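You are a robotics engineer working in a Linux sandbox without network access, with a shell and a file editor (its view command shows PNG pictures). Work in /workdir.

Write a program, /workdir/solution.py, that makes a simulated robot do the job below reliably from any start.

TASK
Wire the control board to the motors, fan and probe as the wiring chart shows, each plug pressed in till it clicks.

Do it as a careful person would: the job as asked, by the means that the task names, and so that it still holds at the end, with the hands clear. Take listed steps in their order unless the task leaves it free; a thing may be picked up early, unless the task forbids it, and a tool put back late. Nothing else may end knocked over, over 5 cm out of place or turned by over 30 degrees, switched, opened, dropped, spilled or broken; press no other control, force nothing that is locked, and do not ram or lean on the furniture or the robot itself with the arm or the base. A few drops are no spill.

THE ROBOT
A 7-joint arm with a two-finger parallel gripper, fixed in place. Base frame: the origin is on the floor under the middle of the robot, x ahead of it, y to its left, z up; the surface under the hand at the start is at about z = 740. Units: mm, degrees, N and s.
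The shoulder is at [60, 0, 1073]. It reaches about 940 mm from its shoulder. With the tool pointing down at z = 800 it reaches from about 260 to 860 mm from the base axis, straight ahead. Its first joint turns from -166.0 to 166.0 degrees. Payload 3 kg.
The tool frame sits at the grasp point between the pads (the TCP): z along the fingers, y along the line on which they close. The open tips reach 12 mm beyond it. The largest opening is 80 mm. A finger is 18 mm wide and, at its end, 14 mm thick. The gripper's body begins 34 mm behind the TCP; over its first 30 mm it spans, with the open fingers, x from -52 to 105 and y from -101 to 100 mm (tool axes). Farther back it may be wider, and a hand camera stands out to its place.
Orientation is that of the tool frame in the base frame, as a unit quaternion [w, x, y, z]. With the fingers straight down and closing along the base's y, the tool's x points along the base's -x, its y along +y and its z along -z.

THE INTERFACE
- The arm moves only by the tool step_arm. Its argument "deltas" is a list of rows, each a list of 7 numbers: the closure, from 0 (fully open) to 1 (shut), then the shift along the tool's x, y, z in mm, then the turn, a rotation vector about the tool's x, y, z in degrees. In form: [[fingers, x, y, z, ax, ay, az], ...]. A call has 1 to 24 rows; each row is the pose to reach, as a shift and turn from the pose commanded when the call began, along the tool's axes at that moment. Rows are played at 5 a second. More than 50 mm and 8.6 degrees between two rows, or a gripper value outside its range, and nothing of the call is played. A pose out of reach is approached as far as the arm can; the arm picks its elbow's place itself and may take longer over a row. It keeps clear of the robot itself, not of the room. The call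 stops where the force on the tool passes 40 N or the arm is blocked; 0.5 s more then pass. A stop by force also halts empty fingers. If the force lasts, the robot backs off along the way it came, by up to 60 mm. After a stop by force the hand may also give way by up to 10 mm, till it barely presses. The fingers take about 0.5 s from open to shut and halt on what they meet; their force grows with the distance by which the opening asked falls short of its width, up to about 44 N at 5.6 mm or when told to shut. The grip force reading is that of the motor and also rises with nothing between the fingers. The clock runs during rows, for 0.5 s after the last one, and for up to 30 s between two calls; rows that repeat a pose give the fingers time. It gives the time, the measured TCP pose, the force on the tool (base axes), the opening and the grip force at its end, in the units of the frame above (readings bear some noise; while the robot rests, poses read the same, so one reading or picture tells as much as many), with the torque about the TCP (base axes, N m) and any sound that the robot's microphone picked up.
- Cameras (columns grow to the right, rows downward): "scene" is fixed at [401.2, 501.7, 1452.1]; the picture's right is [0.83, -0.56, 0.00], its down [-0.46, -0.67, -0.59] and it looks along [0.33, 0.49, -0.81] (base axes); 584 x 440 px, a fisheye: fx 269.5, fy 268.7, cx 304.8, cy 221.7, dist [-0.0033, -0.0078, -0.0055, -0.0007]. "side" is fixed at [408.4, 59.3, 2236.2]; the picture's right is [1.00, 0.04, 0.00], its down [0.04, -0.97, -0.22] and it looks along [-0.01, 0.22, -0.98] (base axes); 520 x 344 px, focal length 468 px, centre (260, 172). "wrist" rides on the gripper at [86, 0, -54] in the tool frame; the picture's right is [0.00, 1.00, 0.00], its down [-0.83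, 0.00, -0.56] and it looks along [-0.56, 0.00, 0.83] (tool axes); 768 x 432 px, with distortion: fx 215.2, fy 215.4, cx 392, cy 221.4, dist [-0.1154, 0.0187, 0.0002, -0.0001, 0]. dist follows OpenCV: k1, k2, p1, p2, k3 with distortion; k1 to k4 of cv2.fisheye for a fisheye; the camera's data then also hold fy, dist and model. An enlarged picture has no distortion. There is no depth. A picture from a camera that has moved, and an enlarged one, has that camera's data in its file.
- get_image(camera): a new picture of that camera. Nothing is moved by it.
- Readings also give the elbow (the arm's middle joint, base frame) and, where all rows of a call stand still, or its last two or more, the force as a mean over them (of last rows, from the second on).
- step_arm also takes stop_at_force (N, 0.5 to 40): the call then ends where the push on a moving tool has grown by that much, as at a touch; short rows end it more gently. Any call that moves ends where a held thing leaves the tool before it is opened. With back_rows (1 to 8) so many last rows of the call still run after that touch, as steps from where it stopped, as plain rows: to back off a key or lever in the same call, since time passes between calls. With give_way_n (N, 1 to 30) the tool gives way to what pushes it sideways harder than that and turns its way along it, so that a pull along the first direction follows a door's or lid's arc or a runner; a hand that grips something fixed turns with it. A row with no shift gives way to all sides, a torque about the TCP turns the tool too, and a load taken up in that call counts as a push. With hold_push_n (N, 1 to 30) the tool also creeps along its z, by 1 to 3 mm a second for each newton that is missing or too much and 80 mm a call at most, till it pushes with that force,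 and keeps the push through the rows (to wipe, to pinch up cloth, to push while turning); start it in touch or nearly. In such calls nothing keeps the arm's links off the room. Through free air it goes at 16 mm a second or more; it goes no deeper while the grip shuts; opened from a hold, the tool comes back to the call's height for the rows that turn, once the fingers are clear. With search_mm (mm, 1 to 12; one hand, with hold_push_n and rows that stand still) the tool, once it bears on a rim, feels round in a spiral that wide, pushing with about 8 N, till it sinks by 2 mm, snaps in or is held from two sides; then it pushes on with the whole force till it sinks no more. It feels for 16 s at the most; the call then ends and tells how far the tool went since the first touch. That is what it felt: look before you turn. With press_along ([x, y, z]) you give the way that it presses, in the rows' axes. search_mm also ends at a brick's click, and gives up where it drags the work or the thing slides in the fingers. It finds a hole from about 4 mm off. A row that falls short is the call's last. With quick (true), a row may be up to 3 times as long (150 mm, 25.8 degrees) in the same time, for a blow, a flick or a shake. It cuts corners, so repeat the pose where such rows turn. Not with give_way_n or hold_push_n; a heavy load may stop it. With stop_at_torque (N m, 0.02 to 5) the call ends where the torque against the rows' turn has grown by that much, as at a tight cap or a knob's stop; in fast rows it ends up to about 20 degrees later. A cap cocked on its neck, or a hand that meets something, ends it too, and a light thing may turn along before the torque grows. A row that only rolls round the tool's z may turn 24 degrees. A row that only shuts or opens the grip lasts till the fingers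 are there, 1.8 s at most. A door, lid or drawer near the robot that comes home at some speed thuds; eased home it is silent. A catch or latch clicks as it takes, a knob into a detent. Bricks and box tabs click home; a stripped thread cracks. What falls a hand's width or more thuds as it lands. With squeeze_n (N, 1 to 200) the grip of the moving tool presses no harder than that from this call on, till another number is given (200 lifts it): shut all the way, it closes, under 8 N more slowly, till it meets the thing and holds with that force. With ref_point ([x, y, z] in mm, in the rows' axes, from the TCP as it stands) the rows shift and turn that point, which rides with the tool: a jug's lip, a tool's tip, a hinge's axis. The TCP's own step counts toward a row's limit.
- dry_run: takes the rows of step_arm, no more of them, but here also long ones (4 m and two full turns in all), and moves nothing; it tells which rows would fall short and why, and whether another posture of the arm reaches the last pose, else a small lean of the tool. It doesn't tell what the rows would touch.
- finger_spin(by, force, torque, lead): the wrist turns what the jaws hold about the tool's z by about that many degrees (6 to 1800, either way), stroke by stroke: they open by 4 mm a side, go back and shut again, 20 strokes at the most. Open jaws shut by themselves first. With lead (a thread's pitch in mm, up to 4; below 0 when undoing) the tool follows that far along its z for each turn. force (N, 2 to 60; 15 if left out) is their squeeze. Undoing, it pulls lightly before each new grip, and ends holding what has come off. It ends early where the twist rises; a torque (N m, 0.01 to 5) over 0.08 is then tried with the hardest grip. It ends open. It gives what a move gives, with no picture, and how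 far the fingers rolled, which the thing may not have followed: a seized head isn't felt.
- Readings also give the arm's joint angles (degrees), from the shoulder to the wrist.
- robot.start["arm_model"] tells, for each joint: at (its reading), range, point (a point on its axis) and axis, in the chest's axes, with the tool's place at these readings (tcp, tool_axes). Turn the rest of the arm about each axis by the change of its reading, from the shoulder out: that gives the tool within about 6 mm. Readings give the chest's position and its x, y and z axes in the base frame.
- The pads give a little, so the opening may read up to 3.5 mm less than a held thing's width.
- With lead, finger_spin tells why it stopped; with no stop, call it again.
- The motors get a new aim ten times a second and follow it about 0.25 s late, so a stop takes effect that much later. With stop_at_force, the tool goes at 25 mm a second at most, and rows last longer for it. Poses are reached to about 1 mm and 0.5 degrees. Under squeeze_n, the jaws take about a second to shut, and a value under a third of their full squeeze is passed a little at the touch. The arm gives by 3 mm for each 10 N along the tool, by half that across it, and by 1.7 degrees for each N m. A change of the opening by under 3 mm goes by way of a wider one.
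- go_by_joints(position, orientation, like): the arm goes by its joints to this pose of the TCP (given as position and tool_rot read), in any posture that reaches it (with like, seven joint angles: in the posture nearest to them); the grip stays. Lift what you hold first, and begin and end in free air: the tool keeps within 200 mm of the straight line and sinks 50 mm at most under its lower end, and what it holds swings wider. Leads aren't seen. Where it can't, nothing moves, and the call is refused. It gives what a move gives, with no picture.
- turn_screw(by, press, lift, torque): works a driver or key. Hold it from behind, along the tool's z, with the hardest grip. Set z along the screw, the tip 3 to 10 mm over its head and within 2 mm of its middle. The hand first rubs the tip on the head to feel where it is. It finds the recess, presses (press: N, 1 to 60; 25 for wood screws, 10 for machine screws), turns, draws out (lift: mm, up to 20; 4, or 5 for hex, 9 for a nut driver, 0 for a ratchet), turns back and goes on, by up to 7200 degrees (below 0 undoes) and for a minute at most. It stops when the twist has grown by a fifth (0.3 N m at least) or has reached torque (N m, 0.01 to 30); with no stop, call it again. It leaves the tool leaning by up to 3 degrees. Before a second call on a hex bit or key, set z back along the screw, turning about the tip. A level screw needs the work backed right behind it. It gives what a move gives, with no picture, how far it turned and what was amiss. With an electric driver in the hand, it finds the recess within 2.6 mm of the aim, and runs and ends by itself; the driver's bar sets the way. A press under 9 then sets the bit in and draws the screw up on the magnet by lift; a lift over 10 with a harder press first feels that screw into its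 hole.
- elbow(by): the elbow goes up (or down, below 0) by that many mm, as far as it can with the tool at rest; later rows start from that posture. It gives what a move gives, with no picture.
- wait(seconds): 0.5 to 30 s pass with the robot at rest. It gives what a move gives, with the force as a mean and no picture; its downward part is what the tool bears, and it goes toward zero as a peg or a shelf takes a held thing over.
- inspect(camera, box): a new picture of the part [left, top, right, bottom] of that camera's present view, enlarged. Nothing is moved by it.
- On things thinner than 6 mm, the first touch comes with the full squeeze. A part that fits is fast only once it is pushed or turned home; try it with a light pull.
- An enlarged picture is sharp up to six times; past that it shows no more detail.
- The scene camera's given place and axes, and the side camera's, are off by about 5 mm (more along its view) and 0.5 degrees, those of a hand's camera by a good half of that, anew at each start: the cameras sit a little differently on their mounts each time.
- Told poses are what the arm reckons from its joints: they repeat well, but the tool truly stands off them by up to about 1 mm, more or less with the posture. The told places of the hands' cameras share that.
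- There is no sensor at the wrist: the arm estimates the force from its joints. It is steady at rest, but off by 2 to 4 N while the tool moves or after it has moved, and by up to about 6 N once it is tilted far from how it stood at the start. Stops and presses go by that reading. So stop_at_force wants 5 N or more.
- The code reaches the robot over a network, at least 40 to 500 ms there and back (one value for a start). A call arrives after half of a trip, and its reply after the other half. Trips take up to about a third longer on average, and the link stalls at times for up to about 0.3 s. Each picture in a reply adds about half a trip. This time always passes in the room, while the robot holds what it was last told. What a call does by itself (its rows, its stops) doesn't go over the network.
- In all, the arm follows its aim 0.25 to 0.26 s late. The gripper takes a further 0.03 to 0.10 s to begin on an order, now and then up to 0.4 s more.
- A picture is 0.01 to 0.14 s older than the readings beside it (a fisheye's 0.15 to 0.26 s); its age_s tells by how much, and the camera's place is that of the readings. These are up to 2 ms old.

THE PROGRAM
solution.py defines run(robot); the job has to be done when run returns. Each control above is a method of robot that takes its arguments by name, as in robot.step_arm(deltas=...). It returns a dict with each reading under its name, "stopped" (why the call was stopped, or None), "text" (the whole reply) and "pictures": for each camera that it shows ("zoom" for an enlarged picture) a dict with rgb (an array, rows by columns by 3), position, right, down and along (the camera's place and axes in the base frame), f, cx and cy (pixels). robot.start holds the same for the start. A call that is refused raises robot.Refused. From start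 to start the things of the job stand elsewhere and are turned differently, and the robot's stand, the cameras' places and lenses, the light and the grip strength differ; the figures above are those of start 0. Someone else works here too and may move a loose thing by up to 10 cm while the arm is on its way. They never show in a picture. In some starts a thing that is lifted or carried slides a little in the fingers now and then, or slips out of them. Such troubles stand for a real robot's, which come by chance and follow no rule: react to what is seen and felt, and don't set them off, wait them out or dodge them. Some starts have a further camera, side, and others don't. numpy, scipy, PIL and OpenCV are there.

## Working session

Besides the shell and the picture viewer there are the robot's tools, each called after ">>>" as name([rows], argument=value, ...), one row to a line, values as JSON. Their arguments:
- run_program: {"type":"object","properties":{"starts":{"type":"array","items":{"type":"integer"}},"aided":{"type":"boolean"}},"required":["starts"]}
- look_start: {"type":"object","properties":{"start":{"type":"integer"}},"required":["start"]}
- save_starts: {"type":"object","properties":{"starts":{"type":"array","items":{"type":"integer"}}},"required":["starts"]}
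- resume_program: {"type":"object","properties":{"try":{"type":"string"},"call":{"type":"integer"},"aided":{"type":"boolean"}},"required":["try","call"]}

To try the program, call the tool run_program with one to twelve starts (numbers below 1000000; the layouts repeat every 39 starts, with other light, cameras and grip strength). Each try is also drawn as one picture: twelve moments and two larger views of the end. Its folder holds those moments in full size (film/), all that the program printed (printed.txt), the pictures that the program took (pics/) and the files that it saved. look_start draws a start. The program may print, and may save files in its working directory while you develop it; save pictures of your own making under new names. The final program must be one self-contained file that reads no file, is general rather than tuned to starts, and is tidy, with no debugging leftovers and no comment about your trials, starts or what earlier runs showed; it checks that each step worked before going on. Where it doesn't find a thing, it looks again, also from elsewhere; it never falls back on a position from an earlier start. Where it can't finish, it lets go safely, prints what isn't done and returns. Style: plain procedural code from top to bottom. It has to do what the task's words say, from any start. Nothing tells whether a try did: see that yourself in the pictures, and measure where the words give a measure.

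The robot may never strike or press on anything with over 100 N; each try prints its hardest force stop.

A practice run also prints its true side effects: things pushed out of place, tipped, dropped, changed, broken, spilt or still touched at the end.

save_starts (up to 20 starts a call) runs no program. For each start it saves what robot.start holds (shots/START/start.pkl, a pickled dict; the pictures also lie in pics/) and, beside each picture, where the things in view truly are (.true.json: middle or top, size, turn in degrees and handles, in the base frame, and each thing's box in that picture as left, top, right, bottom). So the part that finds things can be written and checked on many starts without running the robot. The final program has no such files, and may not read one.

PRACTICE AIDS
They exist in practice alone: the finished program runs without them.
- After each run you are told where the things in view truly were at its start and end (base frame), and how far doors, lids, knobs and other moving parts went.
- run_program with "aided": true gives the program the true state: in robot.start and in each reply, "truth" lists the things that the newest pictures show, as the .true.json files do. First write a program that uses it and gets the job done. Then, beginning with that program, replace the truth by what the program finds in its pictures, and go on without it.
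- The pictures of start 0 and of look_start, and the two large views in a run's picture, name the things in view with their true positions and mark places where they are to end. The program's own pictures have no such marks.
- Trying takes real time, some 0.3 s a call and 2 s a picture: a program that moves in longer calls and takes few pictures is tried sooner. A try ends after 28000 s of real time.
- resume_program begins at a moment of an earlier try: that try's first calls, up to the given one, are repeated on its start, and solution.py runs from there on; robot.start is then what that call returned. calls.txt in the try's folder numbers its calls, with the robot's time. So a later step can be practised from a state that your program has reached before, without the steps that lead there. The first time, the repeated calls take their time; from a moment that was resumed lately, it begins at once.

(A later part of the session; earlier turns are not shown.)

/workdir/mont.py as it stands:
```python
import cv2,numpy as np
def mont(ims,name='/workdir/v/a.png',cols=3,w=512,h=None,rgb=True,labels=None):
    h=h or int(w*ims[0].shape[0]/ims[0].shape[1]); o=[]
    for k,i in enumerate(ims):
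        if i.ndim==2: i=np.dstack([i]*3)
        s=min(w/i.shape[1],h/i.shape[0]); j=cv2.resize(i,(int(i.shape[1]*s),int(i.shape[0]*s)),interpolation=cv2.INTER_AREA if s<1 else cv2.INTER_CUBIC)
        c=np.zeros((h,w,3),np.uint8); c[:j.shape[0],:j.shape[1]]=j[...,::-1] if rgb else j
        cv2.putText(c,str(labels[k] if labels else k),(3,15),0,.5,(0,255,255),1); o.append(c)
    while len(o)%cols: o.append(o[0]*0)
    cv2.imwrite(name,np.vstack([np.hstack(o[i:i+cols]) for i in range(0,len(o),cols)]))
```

>>> run_program(starts=[312,315,318,321,324,327,330,333,336,339,342,345])

```text
start 312: the program ran to its end; ended at 718 s after 408 calls; force stops 0; side effects: none; picture: runs/045_start312/film.png
truly, at the start (base frame, mm): yellow lead middle [748.0, 181.0, 742.0]; yellow plug middle [620.0, 235.0, 745.0], turned 67.0 degrees; yellow plug middle [875.0, 127.0, 745.0], turned -114.0 degrees; green lead middle [243.0, 562.0, 742.0]; green plug middle [130.0, 643.0, 745.0], turned 55.0 degrees; green plug middle [359.0, 486.0, 745.0], turned -125.0 degrees; blue lead middle [336.0, 613.0, 742.0]; blue plug middle [212.0, 675.0, 745.0], turned 64.0 degrees; blue plug middle [462.0, 555.0, 745.0], turned -116.0 degrees; purple lead middle [759.0, 262.0, 744.0]; purple plug middle [715.0, 393.0, 745.0], turned 13.0 degrees; purple plug middle [809.0, 133.0, 745.0], turned -161.0 degrees; red lead middle [766.0, 320.0, 742.0]; red plug middle [669.0, 418.0, 745.0], turned 38.0 degrees; red plug middle [863.0, 222.0, 745.0], turned -137.0 degrees; orange lead middle [424.0, 682.0, 742.0]
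truly, at the end (base frame, mm): yellow lead middle [532.0, 487.0, 796.0]; yellow plug middle [594.0, 545.0, 776.0], turned -45.0 degrees; yellow plug middle [506.0, 471.0, 775.0], turned 135.0 degrees; green lead middle [509.0, 497.0, 789.0]; green plug middle [526.0, 448.0, 775.0], turned 135.0 degrees; green plug middle [543.0, 596.0, 776.0], turned -45.0 degrees; blue lead middle [598.0, 408.0, 786.0]; blue plug middle [695.0, 444.0, 776.0], turned -45.0 degrees; blue plug middle [547.0, 427.0, 776.0], turned 135.0 degrees; purple lead middle [587.0, 426.0, 787.0]; purple plug middle [570.0, 407.0, 775.0], turned 135.0 degrees; purple plug middle [645.0, 495.0, 776.0], turned -45.0 degrees; red lead middle [478.0, 532.0, 779.0]; red plug middle [469.0, 452.0, 775.0], turned 135.0 degrees; red plug middle [492.0, 647.0, 776.0], turned -45.0 degrees; orange lead middle [631.0, 379.0, 777.0]
All twelve plugs clicked home.

start 315: the program ran to its end; ended at 722 s after 405 calls; force stops 0; side effects: none; picture: runs/045_start315/film.png
truly, at the start (base frame, mm): yellow lead middle [450.0, 163.0, 742.0]; yellow plug middle [337.0, 243.0, 745.0], turned 55.0 degrees; yellow plug middle [563.0, 84.0, 745.0], turned -125.0 degrees; green lead middle [114.0, 487.0, 742.0]; green plug middle [15.0, 584.0, 745.0], turned 47.0 degrees; green plug middle [216.0, 394.0, 745.0], turned -133.0 degrees; blue lead middle [209.0, 545.0, 742.0]; blue plug middle [107.0, 640.0, 745.0], turned 48.0 degrees; blue plug middle [313.0, 455.0, 745.0], turned -132.0 degrees; purple lead middle [573.0, 148.0, 742.0]; purple plug middle [479.0, 250.0, 745.0], turned 43.0 degrees; purple plug middle [668.0, 47.0, 745.0], turned -137.0 degrees; red lead middle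 [642.0, 270.0, 742.0]; red plug middle [536.0, 359.0, 745.0], turned 49.0 degrees; red plug middle [745.0, 177.0, 745.0], turned -131.0 degrees; orange lead middle [247.0, 576.0, 742.0]
truly, at the end (base frame, mm): yellow lead middle [394.0, 413.0, 792.0]; yellow plug middle [365.0, 400.0, 775.0], turned 136.0 degrees; yellow plug middle [452.0, 475.0, 776.0], turned -45.0 degrees; green lead middle [369.0, 426.0, 789.0]; green plug middle [385.0, 377.0, 776.0], turned 135.0 degrees; green plug middle [401.0, 526.0, 776.0], turned -45.0 degrees; blue lead middle [455.0, 340.0, 788.0]; blue plug middle [554.0, 373.0, 776.0], turned -45.0 degrees; blue plug middle [406.0, 357.0, 776.0], turned 135.0 degrees; purple lead middle [431.0, 377.0, 786.0]; purple plug middle [503.0, 424.0, 776.0], turned -45.0 degrees; purple plug middle [428.0, 337.0, 775.0], turned 135.0 degrees; red lead middle [337.0, 460.0, 779.0]; red plug middle [327.0, 381.0, 775.0], turned 135.0 degrees; red plug middle [350.0, 577.0, 776.0], turned -45.0 degrees; orange lead middle [488.0, 309.0, 780.0]
All twelve plugs clicked home.

start 318: the program ran to its end; ended at 683 s after 443 calls; force stops 0; side effects: none; picture: runs/045_start318/film.png
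truly, at the start (base frame, mm): yellow lead middle [545.0, 132.0, 742.0]; yellow plug middle [478.0, 253.0, 745.0], turned 29.0 degrees; yellow plug middle [612.0, 11.0, 745.0], turned -151.0 degrees; green lead middle [53.0, 573.0, 742.0]; green plug middle [-5.0, 699.0, 745.0], turned 26.0 degrees; green plug middle [115.0, 449.0, 745.0], turned -154.0 degrees; blue lead middle [120.0, 566.0, 742.0]; blue plug middle [18.0, 659.0, 748.0], turned 51.0 degrees; blue plug middle [226.0, 477.0, 745.0], turned -130.0 degrees; purple lead middle [565.0, 307.0, 742.0]; purple plug middle [458.0, 394.0, 745.0], turned 48.0 degrees; purple plug middle [673.0, 220.0, 745.0], turned -130.0 degrees; red lead middle [611.0, 250.0, 743.0]; red plug middle [539.0, 368.0, 745.0], turned 26.0 degrees; red plug middle [692.0, 137.0, 745.0], turned -141.0 degrees; orange lead middle [254.0, 681.0, 742.0]
truly, at the end (base frame, mm): yellow lead middle [357.0, 450.0, 796.0]; yellow plug middle [417.0, 510.0, 776.0], turned -45.0 degrees; yellow plug middle [329.0, 436.0, 775.0], turned 135.0 degrees; green lead middle [333.0, 462.0, 789.0]; green plug middle [350.0, 413.0, 775.0], turned 135.0 degrees; green plug middle [366.0, 561.0, 776.0], turned -45.0 degrees; blue lead middle [424.0, 367.0, 778.0]; blue plug middle [372.0, 393.0, 775.0], turned 132.0 degrees; blue plug middle [519.0, 408.0, 776.0], turned -45.0 degrees; purple lead middle [408.0, 399.0, 797.0]; purple plug middle [393.0, 372.0, 775.0], turned 134.0 degrees; purple plug middle [468.0, 459.0, 776.0], turned -45.0 degrees; red lead middle [302.0, 497.0, 780.0]; red plug middle [292.0, 416.0, 774.0], turned 135.0 degrees; red plug middle [315.0, 612.0, 776.0], turned -45.0 degrees; orange lead middle [455.0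, 332.0, 780.0]
All twelve plugs clicked home.

start 321: the program ran to its end; ended at 660 s after 413 calls; force stops 0; side effects: none; picture: runs/045_start321/film.png
truly, at the start (base frame, mm): yellow lead middle [594.0, 147.0, 742.0]; yellow plug middle [481.0, 227.0, 745.0], turned 55.0 degrees; yellow plug middle [707.0, 68.0, 745.0], turned -125.0 degrees; green lead middle [223.0, 550.0, 742.0]; green plug middle [141.0, 662.0, 745.0], turned 37.0 degrees; green plug middle [309.0, 442.0, 745.0], turned -143.0 degrees; blue lead middle [300.0, 649.0, 743.0]; blue plug middle [176.0, 711.0, 745.0], turned 64.0 degrees; blue plug middle [426.0, 591.0, 745.0], turned -116.0 degrees; purple lead middle [745.0, 205.0, 742.0]; purple plug middle [615.0, 253.0, 745.0], turned 70.0 degrees; purple plug middle [875.0, 157.0, 745.0], turned -110.0 degrees; red lead middle [791.0, 264.0, 742.0]; red plug middle [669.0, 330.0, 745.0], turned 61.0 degrees; red plug middle [911.0, 196.0, 745.0], turned -119.0 degrees; orange lead middle [334.0, 655.0, 742.0]
truly, at the end (base frame, mm): yellow lead middle [496.0, 455.0, 796.0]; yellow plug middle [558.0, 510.0, 776.0], turned -45.0 degrees; yellow plug middle [471.0, 436.0, 775.0], turned 137.0 degrees; green lead middle [475.0, 463.0, 788.0]; green plug middle [491.0, 413.0, 775.0], turned 135.0 degrees; green plug middle [507.0, 561.0, 776.0], turned -45.0 degrees; blue lead middle [562.0, 375.0, 788.0]; blue plug middle [660.0, 408.0, 776.0], turned -45.0 degrees; blue plug middle [512.0, 392.0, 775.0], turned 135.0 degrees; purple lead middle [540.0, 409.0, 788.0]; purple plug middle [609.0, 459.0, 776.0], turned -45.0 degrees; purple plug middle [535.0, 372.0, 774.0], turned 135.0 degrees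; red lead middle [440.0, 498.0, 782.0]; red plug middle [433.0, 416.0, 775.0], turned 136.0 degrees; red plug middle [456.0, 612.0, 776.0], turned -45.0 degrees; orange lead middle [596.0, 343.0, 777.0]
All twelve plugs clicked home.

start 324: the program ran to its end; ended at 830 s after 445 calls; force stops 0; side effects: none; picture: runs/045_start324/film.png
truly, at the start (base frame, mm): yellow lead middle [487.0, 147.0, 742.0]; yellow plug middle [370.0, 220.0, 745.0], turned 58.0 degrees; yellow plug middle [605.0, 73.0, 745.0], turned -122.0 degrees; green lead middle [140.0, 587.0, 742.0]; green plug middle [31.0, 673.0, 745.0], turned 52.0 degrees; green plug middle [251.0, 504.0, 745.0], turned -128.0 degrees; blue lead middle [183.0, 417.0, 742.0]; blue plug middle [115.0, 538.0, 745.0], turned 30.0 degrees; blue plug middle [255.0, 298.0, 745.0], turned -150.0 degrees; purple lead middle [617.0, 207.0, 742.0]; purple plug middle [487.0, 253.0, 745.0], turned 65.0 degrees; purple plug middle [746.0, 162.0, 745.0], turned -115.0 degrees; red lead middle [654.0, 157.0, 743.0]; red plug middle [580.0, 274.0, 745.0], turned 33.0 degrees; orange lead middle [282.0, 667.0, 742.0]; orange plug middle [229.0, 795.0, 745.0], turned 21.0 degrees
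truly, at the end (base frame, mm): yellow lead middle [390.0, 418.0, 797.0]; yellow plug middle [452.0, 475.0, 776.0], turned -45.0 degrees; yellow plug middle [365.0, 400.0, 775.0], turned 135.0 degrees; green lead middle [368.0, 426.0, 793.0]; green plug middle [385.0, 377.0, 776.0], turned 135.0 degrees; green plug middle [401.0, 526.0, 776.0], turned -45.0 degrees; blue lead middle [455.0, 340.0, 788.0]; blue plug middle [554.0, 373.0, 776.0], turned -45.0 degrees; blue plug middle [406.0, 357.0, 776.0], turned 135.0 degrees; purple lead middle [428.0, 373.0, 783.0]; purple plug middle [428.0, 337.0, 775.0], turned 135.0 degrees; purple plug middle [503.0, 424.0, 776.0], turned -45.0 degrees; red lead middle [335.0, 462.0, 782.0]; red plug middle [327.0, 381.0, 775.0], turned 135.0 degrees; red plug middle [350.0, 577.0, 776.0], turned -45.0 degrees; orange lead middle [489.0, 306.0, 778.0]
All twelve plugs clicked home.

start 327: the program ran to its end; ended at 670 s after 412 calls; force stops 0; side effects: none; picture: runs/045_start327/film.png
truly, at the start (base frame, mm): yellow lead middle [559.0, 116.0, 742.0]; yellow plug middle [453.0, 204.0, 745.0], turned 50.0 degrees; yellow plug middle [665.0, 27.0, 745.0], turned -130.0 degrees; green lead middle [123.0, 542.0, 742.0]; green plug middle [17.0, 631.0, 745.0], turned 52.0 degrees; green plug middle [229.0, 454.0, 748.0], turned -130.0 degrees; blue lead middle [191.0, 536.0, 742.0]; blue plug middle [135.0, 662.0, 745.0], turned 25.0 degrees; blue plug middle [253.0, 411.0, 745.0], turned -155.0 degrees; purple lead middle [621.0, 187.0, 744.0]; purple plug middle [511.0, 271.0, 745.0], turned 54.0 degrees; purple plug middle [731.0, 103.0, 745.0], turned -126.0 degrees; red lead middle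 [648.0, 162.0, 742.0]; red plug middle [516.0, 198.0, 745.0], turned 66.0 degrees; red plug middle [783.0, 132.0, 745.0], turned -106.0 degrees; orange lead middle [315.0, 685.0, 742.0]
truly, at the end (base frame, mm): yellow lead middle [427.0, 450.0, 796.0]; yellow plug middle [488.0, 510.0, 776.0], turned -45.0 degrees; yellow plug middle [400.0, 435.0, 775.0], turned 135.0 degrees; green lead middle [403.0, 462.0, 791.0]; green plug middle [436.0, 561.0, 776.0], turned -45.0 degrees; green plug middle [420.0, 413.0, 776.0], turned 135.0 degrees; blue lead middle [497.0, 363.0, 777.0]; blue plug middle [441.0, 392.0, 776.0], turned 135.0 degrees; blue plug middle [589.0, 408.0, 776.0], turned -45.0 degrees; purple lead middle [465.0, 412.0, 787.0]; purple plug middle [539.0, 459.0, 776.0], turned -45.0 degrees; purple plug middle [464.0, 372.0, 775.0], turned 135.0 degrees; red lead middle [372.0, 498.0, 784.0]; red plug middle [386.0, 612.0, 776.0], turned -45.0 degrees; red plug middle [363.0, 416.0, 775.0], turned 135.0 degrees; orange lead middle [524.0, 343.0, 780.0]
All twelve plugs clicked home.

start 330: the program ran to its end; ended at 628 s after 410 calls; force stops 0; side effects: none; picture: runs/045_start330/film.png
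truly, at the start (base frame, mm): yellow lead middle [729.0, 81.0, 742.0]; yellow plug middle [685.0, 213.0, 745.0], turned 18.0 degrees; yellow plug middle [773.0, -50.0, 745.0], turned -162.0 degrees; green lead middle [251.0, 517.0, 742.0]; green plug middle [143.0, 603.0, 745.0], turned 53.0 degrees; green plug middle [363.0, 435.0, 745.0], turned -127.0 degrees; blue lead middle [345.0, 565.0, 742.0]; blue plug middle [253.0, 669.0, 745.0], turned 43.0 degrees; blue plug middle [440.0, 465.0, 745.0], turned -137.0 degrees; purple lead middle [777.0, 195.0, 743.0]; purple plug middle [706.0, 314.0, 745.0], turned 34.0 degrees; purple plug middle [841.0, 72.0, 745.0], turned -151.0 degrees; red lead middle [767.0, 198.0, 742.0]; red plug middle [651.0, 271.0, 745.0], turned 53.0 degrees; red plug middle [875.0, 113.0, 745.0], turned -136.0 degrees; orange lead middle [475.0, 578.0, 742.0]
truly, at the end (base frame, mm): yellow lead middle [538.0, 409.0, 794.0]; yellow plug middle [594.0, 475.0, 776.0], turned -45.0 degrees; yellow plug middle [506.0, 400.0, 775.0], turned 135.0 degrees; green lead middle [509.0, 426.0, 788.0]; green plug middle [526.0, 377.0, 776.0], turned 135.0 degrees; green plug middle [543.0, 526.0, 776.0], turned -45.0 degrees; blue lead middle [599.0, 337.0, 787.0]; blue plug middle [696.0, 373.0, 776.0], turned -45.0 degrees; blue plug middle [547.0, 356.0, 776.0], turned 135.0 degrees; purple lead middle [586.0, 363.0, 797.0]; purple plug middle [570.0, 337.0, 775.0], turned 135.0 degrees; purple plug middle [645.0, 424.0, 776.0], turned -45.0 degrees; red lead middle [479.0, 461.0, 781.0]; red plug middle [469.0, 381.0, 775.0], turned 135.0 degrees; red plug middle [492.0, 577.0, 776.0], turned -45.0 degrees; orange lead middle [632.0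, 306.0, 777.0]
All twelve plugs clicked home.

start 333: the program ran to its end; ended at 618 s after 405 calls; force stops 0; side effects: none; picture: runs/045_start333/film.png
truly, at the start (base frame, mm): yellow lead middle [617.0, 220.0, 742.0]; yellow plug middle [520.0, 320.0, 745.0], turned 44.0 degrees; yellow plug middle [715.0, 123.0, 745.0], turned -135.0 degrees; green lead middle [120.0, 546.0, 742.0]; green plug middle [17.0, 640.0, 745.0], turned 49.0 degrees; green plug middle [225.0, 457.0, 745.0], turned -131.0 degrees; blue lead middle [253.0, 602.0, 742.0]; blue plug middle [140.0, 682.0, 745.0], turned 56.0 degrees; blue plug middle [369.0, 526.0, 745.0], turned -124.0 degrees; purple lead middle [681.0, 230.0, 742.0]; purple plug middle [561.0, 297.0, 745.0], turned 56.0 degrees; purple plug middle [807.0, 173.0, 745.0], turned -116.0 degrees; red lead middle [717.0, 219.0, 743.0]; red plug middle [627.0, 324.0, 745.0], turned 44.0 degrees; red plug middle [801.0, 109.0, 745.0], turned -139.0 degrees; orange lead middle [312.0, 581.0, 742.0]
truly, at the end (base frame, mm): yellow lead middle [434.0, 448.0, 794.0]; yellow plug middle [400.0, 435.0, 775.0], turned 135.0 degrees; yellow plug middle [488.0, 510.0, 776.0], turned -45.0 degrees; green lead middle [403.0, 462.0, 789.0]; green plug middle [420.0, 413.0, 776.0], turned 135.0 degrees; green plug middle [436.0, 561.0, 775.0], turned -45.0 degrees; blue lead middle [491.0, 373.0, 787.0]; blue plug middle [589.0, 408.0, 776.0], turned -45.0 degrees; blue plug middle [441.0, 392.0, 776.0], turned 135.0 degrees; purple lead middle [477.0, 399.0, 796.0]; purple plug middle [464.0, 372.0, 775.0], turned 135.0 degrees; purple plug middle [538.0, 459.0, 776.0], turned -45.0 degrees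; red lead middle [374.0, 497.0, 780.0]; red plug middle [363.0, 417.0, 775.0], turned 135.0 degrees; red plug middle [386.0, 612.0, 776.0], turned -45.0 degrees; orange lead middle [524.0, 344.0, 780.0]
All twelve plugs clicked home.

start 336: the program ran to its end; ended at 876 s after 541 calls; force stops 0; side effects: none; picture: runs/045_start336/film.png
truly, at the start (base frame, mm): yellow lead middle [592.0, 97.0, 743.0]; yellow plug middle [463.0, 144.0, 745.0], turned 75.0 degrees; yellow plug middle [718.0, 39.0, 745.0], turned -116.0 degrees; green lead middle [171.0, 520.0, 742.0]; green plug middle [43.0, 575.0, 745.0], turned 68.0 degrees; green plug middle [300.0, 470.0, 745.0], turned -112.0 degrees; blue lead middle [120.0, 496.0, 742.0]; blue plug middle [-3.0, 561.0, 745.0], turned 63.0 degrees; blue plug middle [244.0, 436.0, 745.0], turned -117.0 degrees; purple lead middle [557.0, 99.0, 742.0]; purple plug middle [492.0, 221.0, 745.0], turned 31.0 degrees; purple plug middle [625.0, -22.0, 745.0], turned -151.0 degrees; red lead middle [650.0, 210.0, 742.0]; red plug middle [533.0, 285.0, 745.0], turned 57.0 degrees; red plug middle [764.0, 133.0, 745.0], turned -123.0 degrees; orange lead middle [329.0, 543.0, 742.0]
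truly, at the end (base frame, mm): yellow lead middle [391.0, 416.0, 796.0]; yellow plug middle [452.0, 475.0, 776.0], turned -45.0 degrees; yellow plug middle [365.0, 400.0, 775.0], turned 135.0 degrees; green lead middle [369.0, 427.0, 791.0]; green plug middle [401.0, 526.0, 776.0], turned -45.0 degrees; green plug middle [385.0, 378.0, 775.0], turned 135.0 degrees; blue lead middle [453.0, 340.0, 785.0]; blue plug middle [406.0, 356.0, 776.0], turned 135.0 degrees; blue plug middle [554.0, 373.0, 776.0], turned -45.0 degrees; purple lead middle [435.0, 368.0, 792.0]; purple plug middle [428.0, 337.0, 775.0], turned 135.0 degrees; purple plug middle [503.0, 424.0, 776.0], turned -45.0 degrees; red lead middle [336.0, 462.0, 781.0]; red plug middle [327.0, 381.0, 775.0], turned 136.0 degrees; red plug middle [350.0, 577.0, 776.0], turned -45.0 degrees; orange lead middle [489.0, 309.0, 782.0]
All twelve plugs clicked home.

start 339: the program ran to its end; ended at 605 s after 405 calls; force stops 0; side effects: none; picture: runs/045_start339/film.png
truly, at the start (base frame, mm): yellow lead middle [529.0, 112.0, 742.0]; yellow plug middle [418.0, 195.0, 745.0], turned 53.0 degrees; yellow plug middle [640.0, 29.0, 745.0], turned -127.0 degrees; green lead middle [138.0, 555.0, 742.0]; green plug middle [39.0, 652.0, 745.0], turned 46.0 degrees; green plug middle [239.0, 461.0, 745.0], turned -134.0 degrees; blue lead middle [199.0, 617.0, 742.0]; blue plug middle [95.0, 708.0, 745.0], turned 50.0 degrees; blue plug middle [307.0, 530.0, 745.0], turned -130.0 degrees; purple lead middle [700.0, 249.0, 742.0]; purple plug middle [602.0, 347.0, 745.0], turned 45.0 degrees; purple plug middle [799.0, 152.0, 745.0], turned -135.0 degrees; red lead middle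 [516.0, 221.0, 742.0]; red plug middle [387.0, 273.0, 745.0], turned 67.0 degrees; red plug middle [642.0, 165.0, 745.0], turned -113.0 degrees; orange lead middle [350.0, 667.0, 742.0]
truly, at the end (base frame, mm): yellow lead middle [426.0, 453.0, 797.0]; yellow plug middle [487.0, 510.0, 776.0], turned -45.0 degrees; yellow plug middle [400.0, 436.0, 775.0], turned 136.0 degrees; green lead middle [404.0, 462.0, 791.0]; green plug middle [421.0, 413.0, 775.0], turned 135.0 degrees; green plug middle [437.0, 561.0, 776.0], turned -45.0 degrees; blue lead middle [496.0, 364.0, 779.0]; blue plug middle [442.0, 392.0, 775.0], turned 135.0 degrees; blue plug middle [589.0, 408.0, 776.0], turned -45.0 degrees; purple lead middle [469.0, 406.0, 792.0]; purple plug middle [464.0, 372.0, 775.0], turned 135.0 degrees; purple plug middle [538.0, 459.0, 776.0], turned -45.0 degrees; red lead middle [372.0, 497.0, 780.0]; red plug middle [363.0, 416.0, 775.0], turned 135.0 degrees; red plug middle [386.0, 612.0, 776.0], turned -45.0 degrees; orange lead middle [524.0, 341.0, 781.0]
All twelve plugs clicked home.

start 342: the program ran to its end; ended at 795 s after 413 calls; force stops 0; side effects: none; picture: runs/045_start342/film.png
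truly, at the start (base frame, mm): yellow lead middle [650.0, 56.0, 742.0]; yellow plug middle [545.0, 146.0, 745.0], turned 49.0 degrees; yellow plug middle [755.0, -34.0, 745.0], turned -131.0 degrees; green lead middle [271.0, 461.0, 744.0]; green plug middle [154.0, 535.0, 745.0], turned 56.0 degrees; green plug middle [391.0, 390.0, 745.0], turned -124.0 degrees; blue lead middle [315.0, 436.0, 742.0]; blue plug middle [233.0, 547.0, 745.0], turned 46.0 degrees; blue plug middle [398.0, 325.0, 745.0], turned -139.0 degrees; purple lead middle [587.0, 204.0, 742.0]; purple plug middle [458.0, 255.0, 745.0], turned 69.0 degrees; purple plug middle [716.0, 154.0, 745.0], turned -111.0 degrees; red lead middle [759.0, 186.0, 742.0]; red plug middle [660.0, 283.0, 745.0], turned 45.0 degrees; red plug middle [855.0, 86.0, 745.0], turned -135.0 degrees; orange lead middle [397.0, 625.0, 742.0]
truly, at the end (base frame, mm): yellow lead middle [533.0, 416.0, 796.0]; yellow plug middle [594.0, 475.0, 776.0], turned -45.0 degrees; yellow plug middle [506.0, 400.0, 775.0], turned 135.0 degrees; green lead middle [506.0, 430.0, 789.0]; green plug middle [543.0, 526.0, 776.0], turned -45.0 degrees; green plug middle [527.0, 378.0, 775.0], turned 135.0 degrees; blue lead middle [599.0, 347.0, 786.0]; blue plug middle [696.0, 373.0, 776.0], turned -45.0 degrees; blue plug middle [548.0, 357.0, 775.0], turned 135.0 degrees; purple lead middle [589.0, 354.0, 784.0]; purple plug middle [570.0, 337.0, 774.0], turned 135.0 degrees; purple plug middle [645.0, 424.0, 776.0], turned -45.0 degrees; red lead middle [477.0, 462.0, 782.0]; red plug middle [469.0, 381.0, 775.0], turned 135.0 degrees; red plug middle [492.0, 577.0, 776.0], turned -45.0 degrees; orange lead middle [632.0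, 304.0, 778.0]
All twelve plugs clicked home.

start 345: the program ran to its end; ended at 670 s after 445 calls; force stops 0; side effects: none; picture: runs/045_start345/film.png
truly, at the start (base frame, mm): yellow lead middle [572.0, 112.0, 742.0]; yellow plug middle [476.0, 212.0, 745.0], turned 43.0 degrees; yellow plug middle [667.0, 11.0, 745.0], turned -136.0 degrees; green lead middle [240.0, 459.0, 742.0]; green plug middle [158.0, 571.0, 745.0], turned 37.0 degrees; green plug middle [325.0, 350.0, 745.0], turned -143.0 degrees; blue lead middle [336.0, 606.0, 742.0]; blue plug middle [281.0, 733.0, 745.0], turned 24.0 degrees; blue plug middle [395.0, 481.0, 745.0], turned -156.0 degrees; purple lead middle [694.0, 276.0, 743.0]; purple plug middle [628.0, 398.0, 745.0], turned 31.0 degrees; purple plug middle [753.0, 151.0, 745.0], turned -158.0 degrees; red lead middle [780.0, 160.0, 742.0]; red plug middle [667.0, 241.0, 745.0], turned 53.0 degrees; orange lead middle [438.0, 585.0, 742.0]; orange plug middle [353.0, 694.0, 745.0], turned 36.0 degrees
truly, at the end (base frame, mm): yellow lead middle [545.0, 411.0, 790.0]; yellow plug middle [506.0, 400.0, 775.0], turned 135.0 degrees; yellow plug middle [593.0, 475.0, 776.0], turned -45.0 degrees; green lead middle [510.0, 426.0, 788.0]; green plug middle [526.0, 378.0, 776.0], turned 135.0 degrees; green plug middle [543.0, 526.0, 776.0], turned -45.0 degrees; blue lead middle [595.0, 340.0, 786.0]; blue plug middle [547.0, 356.0, 776.0], turned 135.0 degrees; blue plug middle [695.0, 373.0, 776.0], turned -45.0 degrees; purple lead middle [573.0, 371.0, 789.0]; purple plug middle [570.0, 336.0, 775.0], turned 135.0 degrees; purple plug middle [644.0, 424.0, 776.0], turned -45.0 degrees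; red lead middle [472.0, 462.0, 780.0]; red plug middle [468.0, 381.0, 775.0], turned 135.0 degrees; red plug middle [492.0, 577.0, 776.0], turned -45.0 degrees; orange lead middle [631.0, 307.0, 778.0]
All twelve plugs clicked home.
```

```bash
cd /workdir && cat > t42.py <<'E'
import glob,sys,cv2,numpy as np
from mont import *
ims=[];lab=[]
for r in sorted(glob.glob('runs/'+sys.argv[1]+'*')):
    fs=sorted(glob.glob(r+'/pics/*_zoom.png'),key=lambda f:int(f.split('/')[-1].split('_')[0]))
    for f in (fs[-4],fs[-1]): ims.append(cv2.imread(f)); lab.append(r[-3:])
mont(ims,cols=4,w=440,rgb=False,labels=lab)
E
python t42.py 045
```

```text
(no output)
```

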